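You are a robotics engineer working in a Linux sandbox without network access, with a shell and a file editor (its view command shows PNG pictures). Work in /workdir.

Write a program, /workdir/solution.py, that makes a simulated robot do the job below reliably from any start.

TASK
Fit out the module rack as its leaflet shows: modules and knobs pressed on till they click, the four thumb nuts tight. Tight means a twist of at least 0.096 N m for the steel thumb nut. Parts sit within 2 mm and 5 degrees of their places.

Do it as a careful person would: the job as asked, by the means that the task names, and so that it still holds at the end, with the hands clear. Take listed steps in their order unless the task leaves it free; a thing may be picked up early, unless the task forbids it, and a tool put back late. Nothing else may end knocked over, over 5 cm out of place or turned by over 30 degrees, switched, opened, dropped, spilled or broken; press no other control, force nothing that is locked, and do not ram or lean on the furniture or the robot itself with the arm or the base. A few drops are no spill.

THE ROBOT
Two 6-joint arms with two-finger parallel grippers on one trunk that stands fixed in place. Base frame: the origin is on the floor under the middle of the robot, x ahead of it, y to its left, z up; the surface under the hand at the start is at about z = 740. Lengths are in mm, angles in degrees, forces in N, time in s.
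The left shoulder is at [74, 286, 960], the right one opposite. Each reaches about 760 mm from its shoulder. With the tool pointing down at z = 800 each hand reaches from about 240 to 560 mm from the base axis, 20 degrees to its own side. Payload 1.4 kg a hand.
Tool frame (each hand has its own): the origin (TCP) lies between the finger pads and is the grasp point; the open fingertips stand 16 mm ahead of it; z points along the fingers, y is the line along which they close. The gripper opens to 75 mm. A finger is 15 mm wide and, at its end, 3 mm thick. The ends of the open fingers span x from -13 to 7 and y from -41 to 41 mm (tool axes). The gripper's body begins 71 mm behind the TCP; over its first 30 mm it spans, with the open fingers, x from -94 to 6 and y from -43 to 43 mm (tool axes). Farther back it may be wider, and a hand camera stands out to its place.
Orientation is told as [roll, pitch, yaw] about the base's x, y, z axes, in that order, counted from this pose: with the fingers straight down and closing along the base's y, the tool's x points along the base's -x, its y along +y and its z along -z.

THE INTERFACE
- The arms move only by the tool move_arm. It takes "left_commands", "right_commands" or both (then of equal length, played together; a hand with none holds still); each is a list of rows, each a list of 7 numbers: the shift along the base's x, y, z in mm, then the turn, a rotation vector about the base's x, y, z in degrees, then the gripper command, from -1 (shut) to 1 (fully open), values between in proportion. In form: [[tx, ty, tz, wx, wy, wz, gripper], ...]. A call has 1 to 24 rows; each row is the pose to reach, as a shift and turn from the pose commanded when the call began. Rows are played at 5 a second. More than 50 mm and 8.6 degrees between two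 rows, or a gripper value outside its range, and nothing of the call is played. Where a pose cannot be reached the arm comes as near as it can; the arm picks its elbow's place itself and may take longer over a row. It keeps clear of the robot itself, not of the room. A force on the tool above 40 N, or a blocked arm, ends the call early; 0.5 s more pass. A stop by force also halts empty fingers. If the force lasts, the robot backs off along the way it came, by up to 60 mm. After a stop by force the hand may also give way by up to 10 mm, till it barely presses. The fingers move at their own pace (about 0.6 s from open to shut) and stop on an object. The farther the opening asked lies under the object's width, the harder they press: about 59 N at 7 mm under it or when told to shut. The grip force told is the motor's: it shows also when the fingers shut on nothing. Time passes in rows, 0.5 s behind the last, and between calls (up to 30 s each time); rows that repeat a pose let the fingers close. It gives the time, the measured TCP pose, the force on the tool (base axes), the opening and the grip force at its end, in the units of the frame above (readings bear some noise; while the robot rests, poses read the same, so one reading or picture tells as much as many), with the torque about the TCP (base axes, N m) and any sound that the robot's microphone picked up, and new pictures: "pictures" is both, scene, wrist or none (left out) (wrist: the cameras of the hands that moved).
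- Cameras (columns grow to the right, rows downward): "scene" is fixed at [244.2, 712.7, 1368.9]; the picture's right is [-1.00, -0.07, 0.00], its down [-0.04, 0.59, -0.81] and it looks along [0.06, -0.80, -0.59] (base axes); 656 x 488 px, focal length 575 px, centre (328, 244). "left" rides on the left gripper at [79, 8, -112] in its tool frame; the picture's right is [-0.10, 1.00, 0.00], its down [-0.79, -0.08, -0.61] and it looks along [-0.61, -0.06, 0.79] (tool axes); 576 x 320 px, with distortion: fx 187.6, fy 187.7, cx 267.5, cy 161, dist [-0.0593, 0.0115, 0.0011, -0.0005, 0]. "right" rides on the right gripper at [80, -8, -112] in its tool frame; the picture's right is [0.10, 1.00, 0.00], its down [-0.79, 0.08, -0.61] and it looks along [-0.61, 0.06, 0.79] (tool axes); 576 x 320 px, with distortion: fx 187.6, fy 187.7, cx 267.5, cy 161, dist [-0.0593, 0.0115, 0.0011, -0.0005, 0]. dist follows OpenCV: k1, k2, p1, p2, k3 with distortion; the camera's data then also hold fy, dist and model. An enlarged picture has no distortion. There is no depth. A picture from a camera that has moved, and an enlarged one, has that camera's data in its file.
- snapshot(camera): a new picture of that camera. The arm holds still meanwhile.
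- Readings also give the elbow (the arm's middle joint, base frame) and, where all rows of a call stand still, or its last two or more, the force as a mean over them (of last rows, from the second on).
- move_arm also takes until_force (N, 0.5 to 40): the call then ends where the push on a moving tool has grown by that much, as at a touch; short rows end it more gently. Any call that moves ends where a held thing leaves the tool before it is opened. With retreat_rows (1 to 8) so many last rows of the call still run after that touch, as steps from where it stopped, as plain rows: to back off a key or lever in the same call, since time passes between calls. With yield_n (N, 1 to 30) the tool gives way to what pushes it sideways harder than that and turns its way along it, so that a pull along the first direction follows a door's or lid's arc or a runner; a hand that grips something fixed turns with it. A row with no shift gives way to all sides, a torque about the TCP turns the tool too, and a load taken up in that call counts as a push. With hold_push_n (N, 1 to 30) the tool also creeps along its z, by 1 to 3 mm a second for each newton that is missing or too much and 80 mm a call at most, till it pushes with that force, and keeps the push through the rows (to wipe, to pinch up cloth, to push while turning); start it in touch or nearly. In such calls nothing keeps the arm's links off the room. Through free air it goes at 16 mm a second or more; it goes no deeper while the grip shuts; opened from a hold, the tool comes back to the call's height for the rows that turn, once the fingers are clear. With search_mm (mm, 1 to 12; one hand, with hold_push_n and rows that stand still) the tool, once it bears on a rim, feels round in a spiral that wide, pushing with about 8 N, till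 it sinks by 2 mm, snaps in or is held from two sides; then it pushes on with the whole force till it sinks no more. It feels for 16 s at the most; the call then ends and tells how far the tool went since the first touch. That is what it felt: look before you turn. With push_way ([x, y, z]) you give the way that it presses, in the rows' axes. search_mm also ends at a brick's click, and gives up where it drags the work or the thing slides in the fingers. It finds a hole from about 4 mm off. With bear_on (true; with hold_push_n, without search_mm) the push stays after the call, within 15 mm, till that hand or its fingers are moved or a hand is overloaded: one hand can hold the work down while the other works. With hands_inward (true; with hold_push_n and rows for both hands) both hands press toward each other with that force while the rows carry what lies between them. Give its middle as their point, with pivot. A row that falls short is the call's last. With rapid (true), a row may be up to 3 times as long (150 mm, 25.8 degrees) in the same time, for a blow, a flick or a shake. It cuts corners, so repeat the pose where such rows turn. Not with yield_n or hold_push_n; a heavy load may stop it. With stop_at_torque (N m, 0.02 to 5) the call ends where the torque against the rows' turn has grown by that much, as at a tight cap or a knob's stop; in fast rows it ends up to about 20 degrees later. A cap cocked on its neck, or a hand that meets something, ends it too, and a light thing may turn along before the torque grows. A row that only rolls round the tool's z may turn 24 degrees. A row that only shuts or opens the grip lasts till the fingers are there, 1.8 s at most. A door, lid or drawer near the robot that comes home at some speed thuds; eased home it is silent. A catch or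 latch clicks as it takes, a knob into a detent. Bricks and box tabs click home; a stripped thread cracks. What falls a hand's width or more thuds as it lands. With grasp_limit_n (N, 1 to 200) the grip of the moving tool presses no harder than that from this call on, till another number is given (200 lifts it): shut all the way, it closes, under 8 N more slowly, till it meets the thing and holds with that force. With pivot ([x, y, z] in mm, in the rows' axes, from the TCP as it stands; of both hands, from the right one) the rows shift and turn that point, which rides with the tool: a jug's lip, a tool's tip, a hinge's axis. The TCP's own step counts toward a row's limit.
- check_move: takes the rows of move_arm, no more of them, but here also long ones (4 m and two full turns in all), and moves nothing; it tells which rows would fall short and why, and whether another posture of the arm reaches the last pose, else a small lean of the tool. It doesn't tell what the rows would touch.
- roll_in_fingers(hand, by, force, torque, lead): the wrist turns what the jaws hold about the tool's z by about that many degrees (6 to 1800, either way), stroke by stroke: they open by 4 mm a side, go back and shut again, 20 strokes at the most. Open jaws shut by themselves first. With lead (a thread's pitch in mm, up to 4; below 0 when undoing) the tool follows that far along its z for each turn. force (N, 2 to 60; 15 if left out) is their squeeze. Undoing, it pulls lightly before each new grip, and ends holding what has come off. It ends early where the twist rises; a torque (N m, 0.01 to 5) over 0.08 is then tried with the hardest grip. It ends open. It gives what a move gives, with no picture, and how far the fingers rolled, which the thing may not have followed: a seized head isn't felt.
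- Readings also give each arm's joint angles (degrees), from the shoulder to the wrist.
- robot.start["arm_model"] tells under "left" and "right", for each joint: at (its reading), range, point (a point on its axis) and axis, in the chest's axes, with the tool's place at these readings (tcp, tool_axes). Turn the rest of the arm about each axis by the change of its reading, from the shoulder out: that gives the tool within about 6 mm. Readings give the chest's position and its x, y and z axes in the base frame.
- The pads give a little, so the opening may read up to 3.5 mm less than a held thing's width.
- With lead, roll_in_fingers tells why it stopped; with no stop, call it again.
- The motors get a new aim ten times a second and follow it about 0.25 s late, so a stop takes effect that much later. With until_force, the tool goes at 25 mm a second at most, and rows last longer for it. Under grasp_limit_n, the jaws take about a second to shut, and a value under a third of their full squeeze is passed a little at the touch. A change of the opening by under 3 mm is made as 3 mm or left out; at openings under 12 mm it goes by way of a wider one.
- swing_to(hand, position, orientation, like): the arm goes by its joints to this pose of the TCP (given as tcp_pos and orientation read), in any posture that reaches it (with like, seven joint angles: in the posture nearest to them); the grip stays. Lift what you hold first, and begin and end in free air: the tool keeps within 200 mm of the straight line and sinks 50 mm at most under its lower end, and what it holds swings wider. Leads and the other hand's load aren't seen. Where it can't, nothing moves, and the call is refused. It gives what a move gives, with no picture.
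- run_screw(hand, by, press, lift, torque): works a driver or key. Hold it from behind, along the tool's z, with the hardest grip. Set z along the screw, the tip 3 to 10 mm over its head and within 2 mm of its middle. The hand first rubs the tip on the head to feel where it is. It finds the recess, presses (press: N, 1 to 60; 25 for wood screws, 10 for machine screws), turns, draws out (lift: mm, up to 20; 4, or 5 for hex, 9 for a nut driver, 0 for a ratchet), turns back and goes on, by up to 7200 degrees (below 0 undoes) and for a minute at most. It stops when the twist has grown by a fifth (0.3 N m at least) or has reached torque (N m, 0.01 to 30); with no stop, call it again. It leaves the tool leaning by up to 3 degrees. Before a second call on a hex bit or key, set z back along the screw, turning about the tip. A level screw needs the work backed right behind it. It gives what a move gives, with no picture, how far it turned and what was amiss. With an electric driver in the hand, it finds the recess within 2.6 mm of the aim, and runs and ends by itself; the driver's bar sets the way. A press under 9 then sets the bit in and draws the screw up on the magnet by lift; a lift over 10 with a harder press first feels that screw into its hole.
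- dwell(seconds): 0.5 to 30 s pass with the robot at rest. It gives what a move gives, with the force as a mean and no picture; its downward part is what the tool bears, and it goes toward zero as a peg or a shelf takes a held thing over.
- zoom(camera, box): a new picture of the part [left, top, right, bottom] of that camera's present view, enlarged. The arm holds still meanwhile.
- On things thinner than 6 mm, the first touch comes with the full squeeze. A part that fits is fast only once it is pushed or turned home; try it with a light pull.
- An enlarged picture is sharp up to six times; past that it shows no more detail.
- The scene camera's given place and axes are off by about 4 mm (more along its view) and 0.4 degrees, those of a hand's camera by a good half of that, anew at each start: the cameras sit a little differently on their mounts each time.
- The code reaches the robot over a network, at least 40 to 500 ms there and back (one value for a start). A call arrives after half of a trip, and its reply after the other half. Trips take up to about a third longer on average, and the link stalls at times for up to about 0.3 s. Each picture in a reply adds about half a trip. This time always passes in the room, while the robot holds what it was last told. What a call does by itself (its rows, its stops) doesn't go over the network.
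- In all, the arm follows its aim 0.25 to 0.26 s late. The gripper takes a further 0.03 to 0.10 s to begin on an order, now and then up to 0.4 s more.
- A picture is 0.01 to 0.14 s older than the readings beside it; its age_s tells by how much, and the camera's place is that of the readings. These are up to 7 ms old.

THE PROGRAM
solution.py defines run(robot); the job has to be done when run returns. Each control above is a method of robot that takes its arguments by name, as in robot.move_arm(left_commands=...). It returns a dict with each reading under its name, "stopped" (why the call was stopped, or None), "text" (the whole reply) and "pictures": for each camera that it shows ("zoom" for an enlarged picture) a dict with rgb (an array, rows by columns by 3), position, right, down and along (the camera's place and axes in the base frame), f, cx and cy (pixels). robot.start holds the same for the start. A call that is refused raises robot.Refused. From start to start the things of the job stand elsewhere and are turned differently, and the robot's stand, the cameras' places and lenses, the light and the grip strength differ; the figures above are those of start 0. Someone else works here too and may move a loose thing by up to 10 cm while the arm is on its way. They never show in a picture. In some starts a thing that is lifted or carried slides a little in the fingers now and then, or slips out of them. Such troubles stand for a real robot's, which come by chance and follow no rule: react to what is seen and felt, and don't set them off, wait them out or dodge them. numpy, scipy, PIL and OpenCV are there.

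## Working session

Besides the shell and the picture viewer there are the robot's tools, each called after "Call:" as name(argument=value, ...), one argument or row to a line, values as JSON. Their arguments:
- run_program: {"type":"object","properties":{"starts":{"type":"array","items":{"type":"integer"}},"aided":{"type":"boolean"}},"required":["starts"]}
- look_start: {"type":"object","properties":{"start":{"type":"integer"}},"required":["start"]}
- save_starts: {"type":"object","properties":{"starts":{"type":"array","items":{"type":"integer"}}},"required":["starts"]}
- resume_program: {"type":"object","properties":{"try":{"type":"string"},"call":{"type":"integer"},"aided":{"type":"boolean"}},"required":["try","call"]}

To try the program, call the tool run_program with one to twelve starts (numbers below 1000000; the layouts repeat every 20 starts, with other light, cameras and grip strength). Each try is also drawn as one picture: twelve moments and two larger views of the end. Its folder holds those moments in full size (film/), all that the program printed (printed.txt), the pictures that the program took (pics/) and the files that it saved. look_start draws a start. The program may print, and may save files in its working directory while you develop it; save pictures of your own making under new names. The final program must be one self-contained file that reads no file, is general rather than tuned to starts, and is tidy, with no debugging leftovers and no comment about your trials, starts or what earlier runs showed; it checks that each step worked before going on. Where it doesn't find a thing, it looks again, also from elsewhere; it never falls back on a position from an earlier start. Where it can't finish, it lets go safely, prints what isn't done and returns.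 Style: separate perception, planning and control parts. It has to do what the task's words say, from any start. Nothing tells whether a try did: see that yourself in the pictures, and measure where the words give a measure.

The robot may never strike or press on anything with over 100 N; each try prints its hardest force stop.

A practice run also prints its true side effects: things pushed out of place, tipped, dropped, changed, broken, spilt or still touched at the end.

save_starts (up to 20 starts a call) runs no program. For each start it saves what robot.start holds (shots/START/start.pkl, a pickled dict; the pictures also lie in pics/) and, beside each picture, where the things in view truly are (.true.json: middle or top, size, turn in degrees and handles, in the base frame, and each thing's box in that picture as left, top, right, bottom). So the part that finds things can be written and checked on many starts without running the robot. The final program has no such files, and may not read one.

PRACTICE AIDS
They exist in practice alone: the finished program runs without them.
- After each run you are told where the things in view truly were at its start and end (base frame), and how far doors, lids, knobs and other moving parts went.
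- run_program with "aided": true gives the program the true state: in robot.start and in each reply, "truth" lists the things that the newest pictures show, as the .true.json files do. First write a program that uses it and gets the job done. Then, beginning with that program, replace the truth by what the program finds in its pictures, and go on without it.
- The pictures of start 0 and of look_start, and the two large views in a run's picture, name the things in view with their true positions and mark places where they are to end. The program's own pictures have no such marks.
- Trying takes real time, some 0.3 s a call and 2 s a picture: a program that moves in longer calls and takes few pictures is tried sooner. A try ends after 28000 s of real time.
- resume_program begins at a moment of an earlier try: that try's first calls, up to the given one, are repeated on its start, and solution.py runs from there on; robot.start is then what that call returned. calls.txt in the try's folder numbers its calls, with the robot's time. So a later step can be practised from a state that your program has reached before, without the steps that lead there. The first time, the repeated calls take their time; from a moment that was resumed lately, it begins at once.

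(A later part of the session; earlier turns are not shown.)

```bash
cd /workdir && cat src/p6_plan.py
```

```text
# ======================================================================================================
# Planning: grasps and transfers
# ======================================================================================================

# Where a part belongs: on which thing, its pose there, and how far above that pose the two first meet.
Seat = namedtuple("Seat", "base local entry")
# A way to pinch a thing, in its frame: the line of closing is y of axes; the fingertips stay short of the faces.
Pinch = namedtuple("Pinch", "centre axes width cost faces")
# held is the thing's pose in the tool frame; centre is the point of the thing that lies between the pads.
Grasp = namedtuple("Grasp", "cost hand tool held centre width opening")
Rest = namedtuple("Rest", "turn settled cost")
# A grasp, and the pose to which it brings the thing: its seat if final, else a place on the board.
Move = namedtuple("Move", "cost grasp target final")

STEEPEST = np.cos(56 * DEG)         # the fingers never point farther from straight down
ROOM_COST = np.array([np.inf, 6.0, 3.0, 1.2, 0.3, 0.0])         # for no room, and for each margin of the terrain
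ROUGH = 11                                                      # a rough check takes one in so many points
RELEASE = {True: 9.0, False: 18.0}                              # how far the fingers open at a seat, and elsewhere
HANDY_X = 350.0                                                 # so far ahead the hands can lean in most ways
STROKE_OPENING = 2 * RADIUS["nut"] + 12


def seat_of(world, thing, colour):
    if thing.kind == "module":
        return Seat(world.rack, pose((0, SLOT_Y[colour], SEAT_Z)), 52.0)
    if thing.kind == "nut":
        return Seat(world.rack, pose((HOLE_X, SLOT_Y[colour], SEAT_Z + PANEL_Z)), STUD_TOP - SEAT_Z - PANEL_Z)
    return Seat(world.modules[colour], pose((SHAFT_X[thing.kind], 0, KNOB_Z)), SHAFT_TOP - KNOB_Z)


def pinches(thing):
    if thing.kind == "module":
        handle = np.array([HANDLE_X, 0, PANEL_Z + 10])
        return [*(Pinch(handle, rots(2, k * np.pi / 2), (25.8, 7.8)[k % 2], 2.0 * (k % 2), [(-EZ, 8.7)]) for k in range(4)),
                *(Pinch(np.array([29, y, PANEL_Z / 2]), rots(0, k * np.pi / 2), PANEL_Z, 2 + abs(y) / 8, [])
                  for k in (-1, 1) for y in (-17, -8, 8, 17))]
    radius, height = RADIUS[thing.kind], HEIGHT[thing.kind]
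    middle, off = (8.2, 2.5) if thing.kind == "nut" else (height / 2, 4.2)
    return [*(Pinch(z * EZ, np.eye(3), 2 * radius, cost, [(-EZ, z), (EZ, height - z), (EX, radius), (-EX, radius)])
              for z, cost in ((middle, 0.0), (middle - off, 2.0), (middle + off, 2.0))),
            *(Pinch(height / 2 * EZ, rots(0, k * np.pi / 2), height, 3.0, []) for k in (-1, 1))]


def spares(thing):
    """By how much the fingers may open beyond a pinch; over a module they stay narrower than its panel."""
    return (16, 9) if thing.round else (13, 9)


def rests(thing):
    """The ways to set a thing down: its turn as the fingers open, the turn to which it settles, and the cost."""
    if thing.kind == "module":
        return [Rest(R, R, 0.0) for R in rots(0, np.array([0, 1, -1]) * LYING_MODULE)]
    leaning = [(0, 0), (180, 180)] + [(k * a, k * b) for k in (-1, 1) for a, b in ((20, 0), (90, 90), (104, 90))]
    return [Rest(rots(1, a * DEG), rots(1, b * DEG), 1.0 * (a != b)) for a, b in leaning]


def pinched_turns(thing, T, pinch, step):
    """How a thing may be turned once the pads have squared it up, and by how much they turn it."""
    if not thing.round:
        return T[None, :3, :3], np.zeros(1)
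    across = unit(np.cross(EZ, T[:3, 2]) + 1e-3 * np.cross(T[:3, 2], EX))
    level = np.c_[np.cross(across, T[:3, 2]), across, T[:3, 2]]
    spins = np.arange(0, 360, step) if pinch.faces else [0]
    spin, askew = (a.ravel() * DEG for a in np.meshgrid(spins, np.arange(-15, 16, step)))
    return level @ rots(2, spin) @ rots(0, askew), np.abs(askew)


def grasp_choices(thing, T, pinch, spare, floor, step=15):
    """Tool poses that pinch a thing which rests at T, its poses in the tool, the costs, and a number for each way to hold it."""
    turns, askew = pinched_turns(thing, T, pinch, step)
    grips = pinch.axes @ tool_axes(0.0, np.arange(0, 360, step / 2) * DEG)
    axes = turns[:, None] @ grips
    i, j = np.nonzero((axes[..., 2, 2] < -STEEPEST) & (np.abs(axes[..., 2, 1]) < 0.62) & (askew[:, None] * 11 < spare - 5))
    axes, grips, centre = axes[i, j], grips[j], carry(T, pinch.centre)
    overshoot = np.full(len(axes), 11.0)           # how far the fingertips reach past the centre
    for normal, distance in [(-axes[:, 2], centre[2] - floor + 0.5), *((n @ grips, d) for n, d in pinch.faces)]:
        free = distance - 1.2 - np.abs(normal[:, :2]) @ [FINGERTIP_HALF, pinch.width / 2 + 2.5]
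        overshoot = np.where(normal[:, 2] > STEEPEST, np.minimum(overshoot, free / np.maximum(normal[:, 2], 0.1)), overshoot)
    pads = np.c_[np.full(len(axes), GRIP_POINT[0]), 0 * overshoot, FINGERTIP_Z - overshoot]
    tools = poses_of(centre - np.einsum("nij,nj->ni", axes, pads), axes)
    held = poses_of(pads - pinch.centre @ grips, grips.transpose(0, 2, 1))
    costs = pinch.cost + (askew[i] / (12 * DEG)) ** 2 + 16 * axes[:, 2, 1] ** 2 + 0.6 * np.maximum(4 - overshoot, 0) ** 1.5
    return tools, held, np.where(overshoot > 0, costs, np.inf), j


def effort(world, hand, tools, lift):
    """What it costs an arm to come down on each of some tool poses: a stretched arm is a shaky one."""
    q, above = (world.errors[hand].rough_joints(shifted(tools, height * EZ)) for height in (0, lift))
    room = np.minimum(joint_room(q), joint_room(above)) / DEG
    cost = (np.maximum(12 - room, 0) / 6) ** 2 + (np.maximum(-q[..., 2] / DEG - 10, 0) / 25) ** 2
    return np.where(room > 2, cost, np.inf)


def leaning(tools, scale):
    """What it costs to tilt the hand away from the tilt at which its camera sees best."""
    return ((np.arcsin(-tools[..., 2, 0]) / DEG - 8) / scale) ** 2


def repeating(tools, thing):
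    """What it costs to try a thing again with the hand turned much as when it failed."""
    return sum(5 * np.exp(2 * ((tools[:, :3, :3] * axes).sum((1, 2)) - 3)) for axes in thing.misses)


def crowded(costs, world, terrain, hand, tools, opening, stride=1):
    """Adds to the costs of some tool poses what it costs the hand to come near other things or the robot's stand."""
    mount, possible = world.mount(hand), np.isfinite(costs)
    room = terrain.room(tools[possible], hand_points(mount, opening)[::stride])
    bulk = carry_all(tools[possible], np.vstack([BODY_POINTS[::9], carry(mount, CAMERA_POINTS[::3])])[::min(stride, 4)])
    from_stand = np.maximum(bulk[..., 0] - STAND_FRONT, bulk[..., 2] - STAND_TOP).min(1)
    costs = costs.copy()
    costs[possible] += ROOM_COST[np.searchsorted((0, *Terrain.MARGINS), room)] + (np.maximum(32 - from_stand, 0) / 10) ** 2
    return costs


def upright(T):
    return T[2, 2] > np.cos(8 * DEG)


def leaders(costs, groups, count):
    """The numbers of the few cheapest entries of each group."""
    order = np.lexsort((costs, groups))
    rank = np.arange(len(order)) - np.searchsorted(groups[order], groups[order])
    return order[(rank < count) & np.isfinite(costs[order])]


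class Planner:
    """Plans how one part gets to its seat, by way of places on the board where one grasp will not do."""

    MOVE_COST = 5.0

    def __init__(self, world, thing, seat, hand, but=(), keep_clear=()):
        self.world, self.thing, self.seat, self.hand = world, thing, seat, hand
        self.terrain, self.rests = terrain_of(world, [thing, *but]), rests(thing)
        self.ground = terrain_of(world, [thing, *but], keep_clear) if keep_clear else self.terrain
        aloft = [] if thing.round else [pose((400, 0, 1000), rest.turn) for rest in self.rests]
        self.own = [(T, Terrain([(thing.shape, T)])) for T in aloft]
        self.grasps, self.free_places, self.onward = (functools.lru_cache(None)(method) for method in
                                                      (self.grasps, self.free_places, self.onward))

    def suited(self, grasps, turn):
        """Those grasps in which the thing can be taken up or set down when it is turned so; all, if no turn is given."""
        if turn is None:
            return grasps
        ups = [grasp.held[:3, :3] @ turn[2] for grasp in grasps]
        grasps = [grasp for grasp, up in zip(grasps, ups) if up[2] < -STEEPEST and abs(up[1]) < 0.1]
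        for aloft, own in self.own:
            if aloft[2, :3] @ turn[2] > 0.9:
                grasps = [grasp for grasp in grasps if own.room(aloft @ inverse(grasp.held)[None],
                                                                hand_points(self.world.mounts[self.hand], grasp.opening))]
        return grasps

    def grasps(self, hand):
        """For each way to hold the thing, the hand's best grasp on it where it lies."""
        found = self.search_grasps(hand, 15)
        if self.thing.round and (not found or found[0].cost > 6):
            found = self.search_grasps(hand, 7.5)
        return found if self.thing.round else self.suited(found, self.world.pose(self.thing)[:3, :3])

    def search_grasps(self, hand, step):
        world, thing, found = self.world, self.thing, []
        floors = np.unique(world.floor(world.middle(thing) + level_shifts(20, 20)))
        for pinch, spare, floor in itertools.product(pinches(thing), spares(thing), floors):
            tools, held, costs, ways = grasp_choices(thing, world.pose(thing), pinch, spare, floor, step)
            costs += effort(world, hand, tools, 26) + leaning(tools, 35) + repeating(tools, thing)
            costs += 1.5 * (spare < 10) + 0.7 * (hand != self.hand)
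            opening = pinch.width + spare
            landed = shifted(tools, np.abs(tools[:, 2, 1:2]) * spare / 2 * EZ)      # a low fingertip may touch the floor
            best = leaders(costs, ways, 8 if found and found[0].cost < 1.5 else len(costs))
            best = best[leaders(crowded(costs[best], world, self.terrain, hand, landed[best], opening, ROUGH), ways[best], 90 / step)]
            costs = crowded(costs[best], world, self.terrain, hand, landed[best], opening)
            found += [Grasp(costs[k], hand, tools[best[k]], held[best[k]], pinch.centre, pinch.width, opening)
                      for k in leaders(costs, ways[best], 1)]
            found.sort(key=lambda grasp: grasp.cost)
        return found

    def plain_grasps(self, hand, turn):
        """Some grasps on the thing wherever it rests on the board, turned so."""
        T, spare, found = resting(self.thing.shape, turn, np.zeros(3), 0.0), spares(self.thing)[0], []
        for pinch in pinches(self.thing)[:1 if self.thing.round else None]:
            tools, _, costs, _ = grasp_choices(self.thing, T, pinch, spare, 0.0)
            found += [Grasp(cost, hand, tool, inverse(tool) @ T, pinch.centre, pinch.width, pinch.width + spare)
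                      for cost, tool in zip(costs, tools) if cost < pinch.cost + 1.0]
        return self.suited([found[k] for k in self.world.rng.permutation(len(found))[:90]], turn)

    def free_places(self, k):
        """The places at which the thing may be set down in its k-th way, and their costs."""
        targets, costs = self.draw_places(self.rests[k].turn)
        return targets, costs + self.rests[k].cost

    def draw_places(self, turn):
        """Random poses on the board in which the thing, turned so, has room; and their costs."""
        world, shape, terrain, uniform = self.world, self.thing.shape, self.ground, self.world.rng.uniform
        T = resting(shape, turn, np.zeros(3), 0.0)
        outline = np.unique(np.round(carry(T, shape.skin)[:, :2] / 5), axis=0) * 5
        footprint = np.c_[outline, np.full(len(outline), 2.0)]
        spots = carry(world.pose(world.board), uniform(-1, 1, (1000 if self.thing.round else 12000, 3)) * [*BOARD_HALF, 0])
        frames = poses_of(spots, rots(2, uniform(0, 2 * np.pi, len(spots))))
        support = footprint * [[2.2, 2.2, 1], [0.6, 0.8, 1]][not self.thing.round]
        frames = frames[(world.floor(carry_all(frames, support[::ROUGH // 2])) == BOARD_Z).all(1)]
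        frames = frames[terrain.room(frames, footprint[::ROUGH]) >= 7]
        frames = frames[terrain.room(frames, footprint) >= 7][:250]
        tight = sum(terrain.room(frames, footprint + spare * unit(footprint * [1, 1, 0])) < 10 for spare in (0, 10, 22))
        far = np.linalg.norm(frames[:, :2, 3] - world.pose(world.rack)[:2, 3], axis=1)
        return frames @ T, 0.8 * tight + far / 300

    def goals(self, stops):
        """Where the next move may lead with so many stops to make: turn, poses, and the cost from there on."""
        if stops == 0:
            spins = np.arange(0, 360, 15) * DEG if self.thing.round else np.zeros(1)
            yield np.eye(3), self.world.pose(self.seat.base) @ self.seat.local @ poses_of(0.0, rots(2, spins)), 0 * spins
        for k, rest in enumerate(self.rests) if stops else ():
            if upright(rest.settled) == (stops == 1) and rest.settled[2, 2] > -0.5:
                targets, costs = self.free_places(k)
                yield rest.turn, targets, costs + self.MOVE_COST + self.onward(k, stops - 1)

    def onward(self, k, stops):
        """The cost of the way to the seat, with so many more stops, from each free place of the k-th kind."""
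        rest, targets = self.rests[k], self.free_places(k)[0]
        starts = targets @ inverse(resting(self.thing.shape, rest.turn, np.zeros(3), 0.0))
        starts = starts @ resting(self.thing.shape, rest.settled, np.zeros(3), 0.0)
        best, stride = np.full(len(starts), np.inf), ROUGH if self.thing.round else 1
        for hand in HANDS:
            plain = self.plain_grasps(hand, rest.settled)
            for turn, targets, costs in self.goals(stops):
                grasps = self.suited(plain, turn)
                if grasps and len(targets) and len(starts):
                    ahead = self.holding(grasps, targets, costs[:, None], stops == 0, ROUGH if stops else stride).min(0)
                    ahead += [grasp.cost for grasp in grasps]
                    best = np.minimum(best, self.holding(grasps, starts, ahead, False, stride).min(1))
        return best

    def holding(self, grasps, targets, costs, final, stride=1):
        """Adds to some costs what it takes to hold the thing at each target (rows) in each grasp (columns)."""
        world, hand = self.world, grasps[0].hand
        tools = targets[:, None] @ np.linalg.inv([grasp.held for grasp in grasps])
        costs = costs + leaning(tools, 15 if final else 35) + effort(world, hand, tools, self.seat.entry + 14 if final else 26)
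        if final and self.thing.kind == "nut":
            turned = targets[:, None] @ pose(R=rots(2, -75 * DEG)) @ np.linalg.inv(targets[:, None]) @ tools
            costs += np.minimum(effort(world, hand, turned, 0), 4)
        widths = np.array([grasp.width for grasp in grasps])
        for width in np.unique(widths):
            same = widths == width
            costs[:, same] = crowded(costs[:, same], world, self.terrain, hand, tools[:, same], width + RELEASE[final], stride)
        return costs

    def best_move(self, choices, goals, final):
        """The cheapest move to any of the goals, with a grasp out of one of the lists."""
        moves, start = [], self.world.pose(self.thing)[:3, 3]
        for turn, targets, costs in goals:
            for grasps in filter(None, (self.suited(grasps, turn)[:40] for grasps in choices)):
                costs_ = (costs + np.linalg.norm(targets[:, :3, 3] - start, axis=1) / 250)[:, None] + [g.cost for g in grasps]
                rough = self.holding(grasps, targets, costs_, final, ROUGH)
                for g, grasp in enumerate(grasps):
                    best = np.argsort(rough[:, g])[:6]
                    exact = self.holding([grasp], targets[best], costs_[best, g:g + 1], final)[:, 0]
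                    moves += [Move(cost, grasp, targets[t], final) for cost, t in zip(exact, best) if np.isfinite(cost)]
        return min(moves, key=lambda move: move.cost, default=None)

    def next_move(self):
        """The first move of the best way to the seat; its cost is that of the whole way."""
        choices, best = [self.grasps(hand) for hand in HANDS], None
        for stops in range(0 if upright(self.world.pose(self.thing)) else 1, 4) if any(choices) else ():
            if best is None or best.cost > (stops + 1.5) * self.MOVE_COST + 3 * stops:
                move = self.best_move(choices, self.goals(stops), stops == 0)
                best = move if move and (best is None or move.cost < best.cost) else best
        return best

    def aside(self, grasps=None):
        """The best move to any free place, with one of the given grasps or of all."""
        goals = ((rest.turn, *self.free_places(k), 4 * (1 - rest.settled[2, 2])) for k, rest in enumerate(self.rests))
        return self.best_move([grasps] if grasps else [self.grasps(hand) for hand in HANDS],
                              ((turn, targets, costs + lying) for turn, targets, costs, lying in goals), False)

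    def as_taken(self, grasp, turn):
        """The best move that lets a held thing go just over a free place, leaning as it did when it was taken up."""
        targets, costs = self.draw_places(turn)
        costs += np.abs(targets[:, 0, 3] - HANDY_X) / 50
        return self.best_move([[grasp]], [(None, shifted(targets, 4 * EZ), costs)], False)


def finger_reach(points, margin):
    """For points in the frames of some tools: how far out each finger meets them, if it is larger by a margin."""
    x, y, z = np.moveaxis(points, -1, 0)
    between = (x > np.interp(z, FINGER[:, 4], FINGER[:, 0]) - margin) & (x < FINGER[-1, 1] + margin)
    return np.where(between & (z < FINGERTIP_Z + 1.5 * margin), [-y, y], -99.0)


class Snatching:
    """Searches grips of any lean, which hold a thing by friction alone, just as it lies."""

    def __init__(self, world, thing, hand):
        self.world, self.thing, self.hand, self.terrain = world, thing, hand, terrain_of(world)
        self.skin = carry(world.pose(thing), thing.shape.surface(2.0 if thing.round else 4.0))

    def overlap(self, tools, opening, stride=1):
        return self.terrain.overlap(tools, hand_points(self.world.mount(self.hand), opening)[::stride])

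    def first_guesses(self, count=12000):
        world, shape, uniform = self.world, self.thing.shape, self.world.rng.uniform
        heading, spin = uniform(-np.pi, np.pi, (2, count))
        axes = rots(2, heading) @ rots(1, np.arccos(uniform(0.45, 1, count))) @ rots(2, spin) @ TOOL_DOWN
        anchors = shape.middle + uniform(-1, 1, (count, 3)) * np.minimum(0.3 * (shape.high - shape.low), 30)
        tools = poses_of(carry(world.pose(self.thing), anchors) - axes @ GRIP_POINT, axes)
        tools = tools[np.isfinite(effort(world, self.hand, tools, 26))]
        return tools[np.argsort(self.overlap(tools, 30 if self.thing.round else 70, ROUGH))[:500]]

    def rated(self, tools):
        """The grasps that come of closing the fingers at some tool poses, each after its cost with all overlap counted."""
        world, thing, into_thing = self.world, self.thing, inverse(self.world.pose(self.thing))
        points = (self.skin - tools[:, None, :3, 3]) @ tools[:, :3, :3]
        inner, reach, outer = (finger_reach(points, margin) for margin in (-2.5, 0.0, 2.0))
        weights = np.exp((reach - reach.max(2, keepdims=True)) / 0.7)
        contacts = (weights[..., None] * points).sum(2) / weights.sum(2)[..., None]
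        widths, centres = reach.max(2).sum(0), contacts.mean(0)
        openings = 4 * np.ceil((outer.max(2) + [centres[:, 1], -centres[:, 1]]).max(0) / 2) + 8
        middles = np.einsum("nij,nj->ni", tools[:, :3, :3], centres) + tools[:, :3, 3]
        tools = shifted(tools, centres[:, 1:2] * tools[:, :3, 1])
        brink = np.minimum(widths - inner.max(2).sum(0), 8)         # how much of the width only the pads' rims hold
        slant = np.linalg.norm((contacts[1] - contacts[0])[:, ::2], axis=1) / np.maximum(widths, 1)
        arm = np.linalg.norm((middles - world.middle(thing))[:, :2], axis=1)
        costs = effort(world, self.hand, tools, 26) + repeating(tools, thing) + brink ** 2 / 2 + (slant / 0.3) ** 2 + (arm / 15) ** 2
        rated = []
        for opening in np.unique(openings[openings <= 75]):
            some = np.flatnonzero((openings == opening) & (widths > 6) & np.isfinite(costs))
            rated += [(costs[k] + overlap, Grasp(costs[k], self.hand, tools[k], inverse(into_thing @ tools[k]),
                                                 carry(into_thing, middles[k]), widths[k], opening))
                      for k, overlap in zip(some, self.overlap(tools[some], opening))]
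        return rated

    def grasps(self):
        """Improves the first guesses by ever smaller random changes."""
        found, tools = [], self.first_guesses()
        for scale in np.geomspace(3, 0.6, 12):
            found = sorted(found + self.rated(tools), key=lambda rated: rated[0])[:30] if len(tools) else found
            tools = np.array([nudged(grasp.tool, scale * self.world.rng.normal(0, np.repeat([0.8, 2 * DEG], 3)))
                              for _, grasp in found for _ in range(12)])
        return [grasp._replace(cost=crowded(np.array([grasp.cost]), self.world, self.terrain, self.hand, grasp.tool[None],
                                            grasp.opening)[0]) for _, grasp in found]


def plan_snatch(world, thing, rival=np.inf):
    """The best grip by friction alone on a thing, if it is clearly better than a pinch of the given cost."""
    limit = rival - (6 if thing.round else 11)
    grasps = [grasp for hand in HANDS for grasp in Snatching(world, thing, hand).grasps()] if limit > 0 else []
    return min((grasp for grasp in grasps if grasp.cost < limit), key=lambda grasp: grasp.cost, default=None)


def plan_clearing(world, thing, seat, hand):
    """A loose neighbour that keeps a thing from its way to the seat."""
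    def gap(other):
        return np.linalg.norm(carry(world.pose(other), other.shape.skin[::5]) - world.middle(thing), axis=1).min()

    neighbours = sorted((other for other in world.parts if other.loose and other is not thing and gap(other) < 150), key=gap)
    for count in range(1, min(len(neighbours), 4) + 1):
        if Planner(world, thing, seat, hand, but=neighbours[:count]).next_move():
            return neighbours[count - 1]
    return None


def tools_round(hand, point, pads, tilt):
    """Tool poses that put a point of the tool on a point of the room, turning clockwise from one to the next."""
    radial = np.arctan2(*(point - arm_base(hand))[1::-1])
    axes = tool_axes(radial + np.arange(105, -106, -15) * DEG, tilt)
    return poses_of(point - axes @ pads, axes)


def plan_strokes(world, nut, seat):
    """The hand, and its tool poses round a seated nut in the sense of tightening, that give the longest easy stroke."""
    terrain, point, options = terrain_of(world, [nut]), carry(world.pose(seat.base) @ seat.local, 9.5 * EZ), []
    for hand, tilt in itertools.product(HANDS, np.arange(8, 48, 6) * DEG):
        tools = tools_round(hand, point, GRIP_POINT, tilt)
        costs = crowded(effort(world, hand, tools, 22) + leaning(tools, 25), world, terrain, hand, tools, STROKE_OPENING)
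        for first, last in itertools.combinations(range(len(tools)), 2):
            options.append((last - first - 1.5 * costs[first:last + 1].max(), hand, tools[first:last + 1]))
    worth, hand, tools = max(options, key=lambda option: option[0])
    return (hand, tools) if np.isfinite(worth) else None


def plan_push(world, thing, point):
    """The hand, and the tool pose in which its shut fingertips stand on a point of a thing."""
    terrain, options = terrain_of(world, [thing]), []
    for hand, tilt in itertools.product(HANDS, np.arange(0, 54, 6) * DEG):
        tools = tools_round(hand, point, FINGERTIP_Z * EZ, tilt)
        costs = crowded(effort(world, hand, tools, 15) + leaning(tools, 15), world, terrain, hand, tools, 0.0)
        options.append((costs.min(), hand, tools[costs.argmin()]))
    cost, hand, tool = min(options, key=lambda option: option[0])
    return (hand, tool) if np.isfinite(cost) else None
```

```bash
cd /workdir && cat src/p7_arm.py src/p8_scout.py
```

```text
# ======================================================================================================
# Control: arms and cameras
# ======================================================================================================

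class Setback(Exception):
    """A step did not work out; it may be tried anew."""


def tool_reading(reply, hand):
    turn = Rotation.from_euler("xyz", reply[f"{hand}_orientation"], degrees=True).as_matrix()
    return pose(reply[f"{hand}_tcp_pos"], turn @ TOOL_DOWN)


class Arm:
    """Moves one hand to true poses, making up for the arm's errors and for the friction in its joints."""

    FRICTION = np.array([0.3, 0.7, 0.55, 0.45, 0.45, 0.4]) * DEG     # how far a joint trails its command
    STIFFNESS = np.array([80, 80, 80, 10, 10, 10]) * 1e3             # N mm for each radian that it is held back
    WIDEST, FULL_GRIP = 75.0, 200.0

    def __init__(self, robot, world, hand):
        self.robot, self.world, self.hand, self.errors = robot, world, hand, world.errors[hand]
        self.white = None
        self.grip = 1.0
        self.sounds = []
        self.read(robot.start)
        self.aim = self.q.copy()            # the joint angles last commanded
        self.aim_known = True
        self.slack = np.zeros(6)            # the middle of the range of commands over which each joint sticks

    @property
    def q(self):
        return self.world.joints[self.hand]

    @property
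    def pose(self):
        return self.world.pose(self.hand)

    def call(self, name, **arguments):
        try:
            return getattr(self.robot, name)(**arguments)
        except self.robot.Refused as refusal:
            raise Setback(f"{name} was refused: {refusal}") from refusal

    def read(self, reply):
        self.reply, self.opening = reply, reply[f"{self.hand}_opening"]
        self.sounds.append(str(reply.get("heard") or ""))
        self.note(tool_reading(reply, self.hand))

    def note(self, reading):
        q = joints_for(self.hand, reading)
        if np.isnan(q).any():
            told = np.array(self.reply[f"{self.hand}_joint angles"]) - [0, 0, 0, 90, 0, 90, 0]
            q = told[[0, 1, 3, 4, 5, 6]] * [-SIDE[self.hand], 1, 1, 1, SIDE[self.hand], -SIDE[self.hand]] * DEG
        self.world.arm_moved(self.hand, q)

    def clicked(self):
        """Whether something has clicked home since this was last asked."""
        sounds, self.sounds = " ".join(self.sounds), []
        return "snap" in sounds or "click" in sounds

    def send(self, aims, **options):
        """Plays joint commands as rows."""
        pace = 3.0 if options.get("rapid") else 1.35
        aims = [q for a, b in zip([self.aim, *aims], aims) for q in joint_steps(self.hand, [a, b], pace) or [b]]
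        for first in range(0, len(aims), 24):
            origin, batch = forward(self.hand, self.aim), aims[first:first + 24]
            twists = [twist_to(origin, forward(self.hand, q)) for q in batch]
            rows = [[float(v) for v in (*twist[:3], *twist[3:] / DEG, self.grip)] for twist in twists]
            self.read(self.call("move_arm", **{f"{self.hand}_commands": rows}, **options))
            trouble = self.reply["stopped"] or next((self.reply[key] for key in self.reply if "reach" in key), None)
            if trouble:
                self.aim, self.aim_known = self.q + self.slack, False
                raise Setback(f"the {self.hand} arm stopped: {trouble}")
            self.aim = batch[-1]

    def regain_aim(self):
        """After a stop the commanded pose is unknown; a swing to where the hand is makes it known again."""
        q = np.clip(self.q, JOINT_LOW, JOINT_HIGH)
        T = forward(self.hand, q)
        turn = Rotation.from_matrix(T[:3, :3] @ TOOL_DOWN.T).as_euler("xyz", degrees=True)
        with contextlib.suppress(Setback):
            self.read(self.call("swing_to", hand=self.hand, position=T[:3, 3].tolist(), orientation=turn.tolist(),
                                like=self.reply[f"{self.hand}_joint angles"]))
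            self.aim, self.aim_known, self.slack = q, True, np.zeros(6)

    def leads(self, path):
        """The commands that make the joints follow a path of readings in spite of their friction."""
        lead, aims = np.clip(self.aim - self.q - self.slack, -self.FRICTION, self.FRICTION), []
        for before, q in zip([self.q, *path], path):
            lead = np.clip(lead + 4 * (q - before), -self.FRICTION, self.FRICTION)
            aims.append(q + self.slack + lead)
        return aims

    def follow(self, path, wait=0, free=True, **options):
        """Goes along a path of readings, after some rows of rest.

        In free air it then waits for the arm to stop swaying, and learns how the joints trail.
        """
        if len(path) == 0:
            return
        before, aims = self.q, self.leads(path)
        self.send([self.aim] * wait + aims + aims[-1:] * (4 if free else 1), **options)
        if free:
            moved = (np.abs(self.q - before) > 0.08 * DEG) & (np.abs(aims[-1] - path[-1] - self.slack) > 0.99 * self.FRICTION)
            slack, trail = self.slack + 0.5 * moved * (path[-1] - self.q), self.aim - self.q
            self.slack = np.clip(np.clip(slack, trail - 1.4 * self.FRICTION, trail + 1.4 * self.FRICTION), -4 * DEG, 4 * DEG)

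    def joints_at(self, T):
        q = self.errors.joints(T, self.world.sense[self.hand])
        if joint_room(q) < -2 * DEG:
            raise Setback(f"the {self.hand} arm does not reach that pose")
        return q

    def line(self, start, T, pace):
        """Readings along the straight line between two true poses, pace mm a row."""
        twist = twist_to(start, T)
        count = int(np.ceil(max(np.linalg.norm(twist[:3]) / pace, np.linalg.norm(twist[3:]) / (3 * DEG), 1)))
        return [self.joints_at(nudged(start, twist * k / count)) for k in range(1, count + 1)]

    def go(self, T, pace=10.0, free=True):
        self.follow(self.line(self.pose, T, pace), free=free)

    def settle(self, T, within, tries):
        """Goes to a pose again as long as it is missed by more than so many mm."""
        for _ in range(tries):
            if np.linalg.norm((self.pose - T)[:3, 3]) > within:
                self.go(T)

    def dip(self, T, rise, depth):
        """Lifts the hand to rise above a pose and lets it down gently, at most to depth below it."""
        top = shifted(T, rise * EZ)
        up = self.line(self.pose, top, 8.0)
        self.follow(up + up[-1:] + self.line(top, shifted(T, -depth * EZ), 3.5), free=False)

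    def press(self, T, point, *forces):
        """Pushes down at a point with about so many N in turn, while something keeps the tool near a pose."""
        q = self.joints_at(T)
        reach = lever(point - T[:3, 3]) @ jacobian(self.hand, q)
        give = reach[2] * (1 / self.STIFFNESS + self.errors.values[ArmErrors.FLEX] / 1000)
        goals = [q + self.slack - force * give for force in forces]
        self.send([aim for a, b in zip([self.aim, *goals], goals) for aim in (*np.linspace(a, b, 4)[1:], b, b)])

    def points(self):
        """Points on the hand and on what it holds."""
        held, width = self.world.held(self.hand), max(self.opening, (self.grip + 1) / 2 * self.WIDEST)
        return np.vstack([hand_points(self.world.mount(self.hand), width), *([carry(held.local, held.shape.skin)] if held else [])])

    def above(self, T):
        """The pose over another, clear of the stand, from which the hand can travel; or the highest that it reaches."""
        T = shifted(T, max(STAND_FRONT + 40 - T[0, 3], 0) * EX)
        lift = terrain_of(self.world).lift_needed(T[None], self.points())[0]
        for height in np.linspace(max(lift, 0), 0, 12):
            if joint_room(self.errors.joints(shifted(T, height * EZ))) > 0:
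                break
        return shifted(T, height * EZ)

    def rise(self):
        top = self.above(self.pose)
        if top[2, 3] > self.pose[2, 3] + 8:
            start = shifted(self.pose, min(20, top[2, 3] - self.pose[2, 3]) * EZ)
            self.follow(self.line(self.pose, start, 7.0) + self.line(start, top, 20.0))
        if not self.aim_known:
            self.regain_aim()

    def travel(self, T):
        """Goes to a true pose over everything in the way."""
        self.travel_by_joints(self.joints_at(T))

    def travel_by_joints(self, goal):
        self.rise()
        self.follow(plan_way(self.errors, terrain_of(self.world), self.q, goal, self.points()))

    def park(self):
        goal = PARKED * [SIDE[self.hand], 1, 1, 1, 1, 1]
        if np.abs(goal - self.q).max() > 5 * DEG:
            self.travel_by_joints(goal)

    def open_to(self, width):
        """Sets the opening that the fingers take from the next row on."""
        self.grip = float(np.clip(2 * width / self.WIDEST - 1, -1, 1))

    def work_fingers(self, width, rows=4):
        self.open_to(width)
        self.send([self.aim] * rows, grasp_limit_n=self.FULL_GRIP)

    def snapshot(self):
        data = self.call("snapshot", camera=self.hand)["pictures"][self.hand]
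        if self.white is None:
            self.white = white_of(data["rgb"])
        return self.take_in(data)

    def zoom(self, towards, times):
        """An enlarged picture round a direction, given as tangents of angles from the camera's axis."""
        lens = self.robot.start["pictures"][self.hand]
        size = np.array(lens["rgb"].shape[1::-1])
        half = size / (2 * times)
        middle = np.clip([lens["cx"], lens["cy"]] + lens["f"] * towards * (1 - 0.05 * min(towards @ towards, 2)),
                         half, size - half)
        box = [int(v) for v in (*middle - half, *middle + half)]
        return self.take_in(self.call("zoom", camera=self.hand, box=box)["pictures"]["zoom"])

    def take_in(self, data):
        self.note(camera_pose(data) @ inverse(self.world.mounts[self.hand]))
        picture = Picture(data, self.white)
        picture.T, picture.hand = self.world.camera(self.hand), (hand_shape(self.opening), self.pose)
        return picture


# ======================================================================================================
# Control: looking for things
# ======================================================================================================

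class Scout:
    """Leads the hands' cameras to where they find the things, and keeps the estimates fresh."""

    OVERLOOKS = [(370, 90, -15, 12), (400, 170, -40, 15), (330, 20, -35, 18), (420, 120, 15, 15)]     # x, y, yaw, tilt
    HINT, LIKELY, CERTAIN = 0.27, 0.42, 0.55        # shares of a thing's edges that have to be found

    def __init__(self, world, arms):
        self.world, self.arms, self.hand = world, arms, HANDS[0]
        self.album = []                 # survey pictures, taken since anything was last moved
        self.refuted = []               # places that looked like a part from afar, but not from close by

    def use(self, hand):
        """Clears the bench of the other arm."""
        for other, arm in self.arms.items():
            if other != hand:
                arm.park()
        self.hand = hand
        return self.arms[hand]

    def observe(self, arm, picture):
        scores = self.world.observe(picture, arm.hand, arm.opening)
        for thing in scores:
            score = max(score for part, score in scores.items() if part is thing or (part.parent is thing and part.fitted))
            if picture.f > 1.2 * np.linalg.norm(self.world.middle(thing) - picture.eye):
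                thing.doubts = thing.doubts + 1 if score < 0.7 * POOR_MATCH else 0
        return scores

    def look(self, arm, point, times):
        """Takes in an enlarged picture round a point; returns it, and how well the things in it matched."""
        local = carry(inverse(self.world.camera(arm.hand)), point)
        picture = arm.zoom(local[:2] / local[2], times)
        return picture, self.observe(arm, picture)

    def viewpoints(self, hand, centre, low, high, count=2500):
        return Viewpoints(self.world, terrain_of(self.world), hand, centre + low, centre + high, count)

    def best_viewpoint(self, centre, low, high, rate):
        """Of the poses with a camera in a box, the one that is rated best: its hand and pose."""
        options = [(0.0, None, None)]
        for hand in HANDS:
            views = self.viewpoints(hand, centre, low, high)
            if len(views.poses):
                rating = rate(views) * views.nearness * (1.0 if hand == self.hand else 0.65)
                options.append((rating.max(), hand, views.poses[rating.argmax()]))
        return max(options, key=lambda option: option[0])[1:]

    def go_to_look(self, hand, T):
        arm = self.use(hand)
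        arm.rise()
        arm.open_to(LOOKING_WIDTH)
        arm.travel(T)
        return arm

    # ---- Tying the arms to the room

    def prepare(self, scene):
        world, fits = self.world, []
        for picture in self.overviews(scene):
            fits += filter(None, [find_rack(world, picture)])
            if fits and fits[-1].score > self.CERTAIN:
                break
        fit = max(fits, key=lambda fit: fit.score, default=None)
        if fit is None or fit.score < self.LIKELY:
            raise Setback("the rack is not to be seen")
        world.site = pose((*fit.T[:2, 3], BOARD_Z), rots(2, np.arctan2(fit.T[1, 0], fit.T[0, 0])))
        world.put(world.rack, world.site, spread((40, 40, 0.1), (0.05, 0.05, 8)))
        for hand in HANDS:
            self.calibrate(hand, 4)
            world.site = world.pose(world.rack)
        world.anchor(world.board)

    def overviews(self, scene):
        """Pictures in which to look for the rack: that of the fixed camera first, then wide ones from the hands."""
        picture = Picture(scene, white_of(scene["rgb"]))
        picture.hand = STAND, np.eye(4)
        yield picture
        for hand, (x, y, yaw, tilt) in itertools.product(HANDS, self.OVERLOOKS):
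            side = SIDE[hand]
            yield self.go_to_look(hand, pose((x, y * side, 1010), tool_axes(yaw * side * DEG, tilt * DEG))).snapshot()

    def calibrate(self, hand, count):
        """Looks at the rack from so many postures, which ties this arm's readings to the room."""
        sighted = 0
        for _ in range(count + 5):
            sighted += self.sight_rack(self.go_to_look(hand, self.telling_view(hand)))
            if sighted == count:
                return
        raise Setback(f"the {hand} hand does not see the rack")

    def telling_view(self, hand):
        """Of some poses from which the whole rack is seen, the one in which the arm's errors are least known."""
        world, rack = self.world, self.world.pose(self.world.rack)
        views = self.viewpoints(hand, rack[:3, 3], [-280, -300, 230], [120, 300, 350], 4000)
        corners = carry(rack, [(x, y, STUD_TOP) for x in (-70, 70) for y in (-98, 98)])
        usable = np.argsort(-np.minimum(views.worth(corners, WIDE_WINDOW).min(1), 0.25), kind="stable")[:25]
        rates = np.zeros((len(usable), 6, len(world.P)))
        for rate, q, T in zip(rates, views.joints[usable], views.poses[usable]):
            rate[:, world.arm_slot[hand]] = lever(rack[:3, 3] - T[:3, 3]) @ world.errors[hand].rate(q, 0.0)
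        rates = (rates - world.rate(world.rack)) * np.repeat([1, 150], 3)[:, None]
        return views.poses[usable[((rates @ world.P) * rates).sum((1, 2)).argmax()]]

    def sight_rack(self, arm):
        """Finds the rack afresh in a wide picture; tells whether it was there."""
        world, wide = self.world, arm.snapshot()
        for near in (world.pose(world.rack), None):
            fit = find_rack(world, wide, near)
            if fit and fit.score > self.CERTAIN:
                break
        else:
            return False
        if np.linalg.norm((fit.T - world.pose(world.rack))[:2, 3]) > 90:
            world.loosen(world.rack, (150, 150, 0), (0, 0, 15))
        world.seen_at(arm.hand, world.rack, inverse(wide.T) @ fit.T, 4 * fit.covariance + spread(1, 0.3))
        self.observe(arm, wide)
        if not world.board.found:
            guess = world.pose(world.rack) @ pose((-60, 0, 0))
            level = best_guesses(world.board.shape, [guess], world.solids(), [wide], 40, 1)[0]
            world.put(world.board, level, spread((5, 5, 0.1), (0.05, 0.05, 1)))
        self.look(arm, world.middle(world.rack), 2)
        return True

    def regain_bearings(self):
        """Allows for a rack that has moved and for arms that are not where they are thought to be."""
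        self.world.loosen(self.world.rack, (30, 30, 0), (0, 0, 8))
        for hand in HANDS:
            self.world.doubt_arm(hand)
            self.calibrate(hand, 3)

    # ---- Searching

    def take_stock(self):
        """Finds all the parts, so that no hand runs into one; what is not plain from afar is looked at closely."""
        parts = self.world.parts
        for views in ((8, 12), (0, 4), (0, 3)):
            self.search(parts, len(parts), views)
            for thing in parts:
                if thing.found and not thing.sure and thing.score < (0.8 if thing.kind == "nut" else 0.65):
                    self.examine(thing)

    def search(self, wanted, count, views):
        """Surveys the bench, least seen places first, till so many of the wanted things are found."""
        world, unread, tried = self.world, list(self.album), []
        for taken in itertools.count():
            for picture in self.album[-1:]:
                self.spot_modules(picture)
            done = taken == views[1]
            while unread and (done or all(module.found for module in world.modules.values())):
                self.spot_small_parts(unread.pop(), tried)
            if done or (taken >= views[0] and sum(thing.plain for thing in wanted) >= count):
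                return
            picture = self.survey([thing for thing in wanted if not thing.plain])
            self.album.append(picture)
            unread.append(picture)

    def survey(self, missing):
        """Takes the picture that best shows the places where the missing things may still be."""
        world, terrain = self.world, terrain_of(self.world)
        x, y = (np.arange(low + 12, high - 5, 20) for low, high in SEARCH_AREA.T)
        places = carry(world.site, [(a, b, 0) for a in x for b in y])
        places[:, 2] = world.floor(places) + 8
        places = places[terrain.at(places) < places[:, 2] + 12]
        odds = np.ones(len(places))
        for thing in missing:
            if thing.last_place is not None:
                odds += 30 * np.exp(-(np.linalg.norm((places - thing.last_place)[:, :2], axis=1) / 110) ** 4)
        for picture in self.album:
            odds *= 1 - 0.97 * np.minimum(1.3 * terrain.shown(picture, places), 1)
        hand, T = self.best_viewpoint(world.site[:3, 3], [-280, -380, 190], [160, 380, 330],
                                      lambda views: views.worth(places, SURVEY_WINDOW) @ odds)
        if hand is None:
            raise Setback("no hand gets to a place from which to search")
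        arm = self.go_to_look(hand, T)
        picture = arm.zoom(SURVEY_WINDOW.mean(0), 2)
        self.observe(arm, picture)
        return picture

    def spot_modules(self, picture):
        """A patch of a module's colour that does not show enough of it gets a look of its own."""
        world = self.world
        for module in world.modules.values():
            place = None if module.found else module_spot(world, picture, module.colour)
            if place is None or self.is_refuted(place, 20) or self.accept(Verdict(world, [module], place, [picture], 35), self.LIKELY):
                continue
            closer = self.view_of(place, 70, 2, [])
            again = module_spot(world, closer, module.colour) if closer else None
            if again is None or not self.accept(Verdict(world, [module], again, [closer], 40), self.LIKELY):
                self.refuted.append(place)

    def spot_small_parts(self, picture, tried):
        world = self.world
        for _, place, colours in sorted(small_spots(world, picture), key=lambda spot: -spot[0] - 5 * bool(spot[2]))[:14]:
            things = [knob for knob in world.knobs if knob.colour in colours]
            things = things or [min(world.nuts, key=lambda nut: nut.score + nut.sure)]
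            things = [thing for thing in things if not thing.sure]
            if things and not self.is_refuted(place, 10) and sum(np.linalg.norm(place - spot) < 9 for spot in tried) < 3:
                tried.append(place)
                verdict = Verdict(world, things, place, self.album, 8)
                if verdict.score and verdict.merit > verdict.thing.score:
                    self.accept(verdict, self.HINT if colours else self.LIKELY)

    def is_refuted(self, place, within):
        return any(np.linalg.norm((place - spot)[:2]) < within for spot in self.refuted)

    def accept(self, verdict, least):
        """Takes a thing to lie as the verdict says, if it matches well enough and nothing else lies there."""
        world = self.world
        if verdict.score <= least:
            return False
        thing, middle = verdict.thing, carry(verdict.fit.T, verdict.thing.shape.middle)
        rivals = [other for other in world.parts
                  if other.loose and other is not thing and np.linalg.norm(world.middle(other) - middle) < 12]
        if any(other.sure or other.score > verdict.merit - 0.05 for other in rivals):
            return False
        for other in rivals:
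            world.forget(other)
        world.put(thing, verdict.fit.T, verdict.fit.covariance + spread((1.2, 1.2, 0), (0, 0, 0.5)))
        thing.score = verdict.merit
        return True

    def view_of(self, place, radius, times, earlier):
        """A close picture of a place, from another side than the earlier ones; None if no camera gets there."""
        def rate(views):
            rays = unit(views.eyes - place)
            rating = views.worth(place + level_shifts(radius, radius), CLOSE_WINDOW).mean(1) ** 2
            rating *= 1 - 0.9 * np.maximum(rays[:, 2] - 0.7, 0)
            for picture in earlier:
                rating *= np.minimum(np.linalg.norm(rays - unit(picture.eye - place), axis=1), 1.0)
            return rating / np.linalg.norm(views.eyes - place, axis=1)

        hand, T = self.best_viewpoint(place, [-230, -230, 150], [200, 230, 270], rate)
        return self.look(self.go_to_look(hand, T), place, times)[0] if hand else None

    def examine(self, thing):
        """Looks closely at where a thing is thought to lie, from more sides till it is clear what lies there and how."""
        world, place, pictures = self.world, self.world.middle(thing), []
        rivals = [other for other in world.knobs if other.colour == thing.colour and not other.sure and thing.round]
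        least_looks = 1 + thing.plain
        world.forget(thing)
        for count in range(1, 5):
            picture = self.view_of(place, 6, 4, pictures) if thing.round else self.view_of(place, 45, 2, pictures)
            if picture is None:
                break
            pictures.append(picture)
            verdict = Verdict(world, rivals or [thing], place, pictures, 12 if thing.round else 25)
            clear = verdict.lead > (0.1, 0.07, 0.055, 0.03)[count - 1]
            if clear and self.accept(verdict, self.CERTAIN - (0.015 if thing.kind == "nut" else 0.04) * (count - 1)):
                verdict.thing.sure = True
                return
            if verdict.score < 0.15 + 0.07 * count and count >= least_looks:
                break
        self.refuted.append(place)
        self.album = [picture for picture in self.album if not picture.holds(picture.project(place)[0])]

    def locate(self, things):
        """One of these things, once it is known where and how it lies, and where the modules are."""
        world, modules = self.world, list(self.world.modules.values())
        for _ in range(6):
            for thing in world.parts:
                if thing.loose and thing.doubts > 1:
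                    self.examine(thing)
            if not all(module.found for module in modules):
                self.search(modules, len(modules), (0, 6))
            if not any(thing.plain for thing in things):
                self.search(things, 1, (0, 3 if len(self.album) > 9 else 10))
            found = [thing for thing in things if thing.found]
            if not found:
                break
            thing = max(found, key=lambda thing: (not thing.loose, thing.sure, thing.plain, world.middle(thing)[1]))
            if thing.sure:
                return thing
            self.examine(thing)
        self.album, self.refuted = [], []
        raise Setback(f"the {things[0]} is not to be seen")

    # ---- Keeping track

    def confirm(self, arm, thing, times):
        """Refines the place of a loose thing from over it, and makes sure that it and the modules have not moved."""
        world = self.world
        world.loosen(thing, (0.7, 0.7, 0), (0, 0, 0.7))
        if self.look(arm, world.middle(thing), times)[1].get(thing, 1.0) < POOR_MATCH:
            thing.sure = False
            raise Setback(f"the {thing} is not as it was last seen")
        if any(module.loose and module.doubts > 1 for module in world.modules.values()):
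            raise Setback("a module is not where it was last seen")

    def track(self, arm, thing, point, times):
        """Refines the pose of a held thing, which may have slid, and of what is to be seen round a point."""
        world = self.world
        world.loosen(thing, (0.1, 0.1, 0.7), 0.4)
        picture, scores = self.look(arm, point, times)
        if scores.get(thing, 0.0) < self.CERTAIN:
            fit = find_held(world, thing, picture)
            if fit and fit.score > max(scores.get(thing, 0.0) + 0.08, self.LIKELY):
                world.put(thing, inverse(arm.pose) @ fit.T, spread(0.3, 0.7), arm.hand)
                world.loosen(thing, (0.3, 0.3, 2), 1)
                scores = self.observe(arm, picture)
        return scores
```

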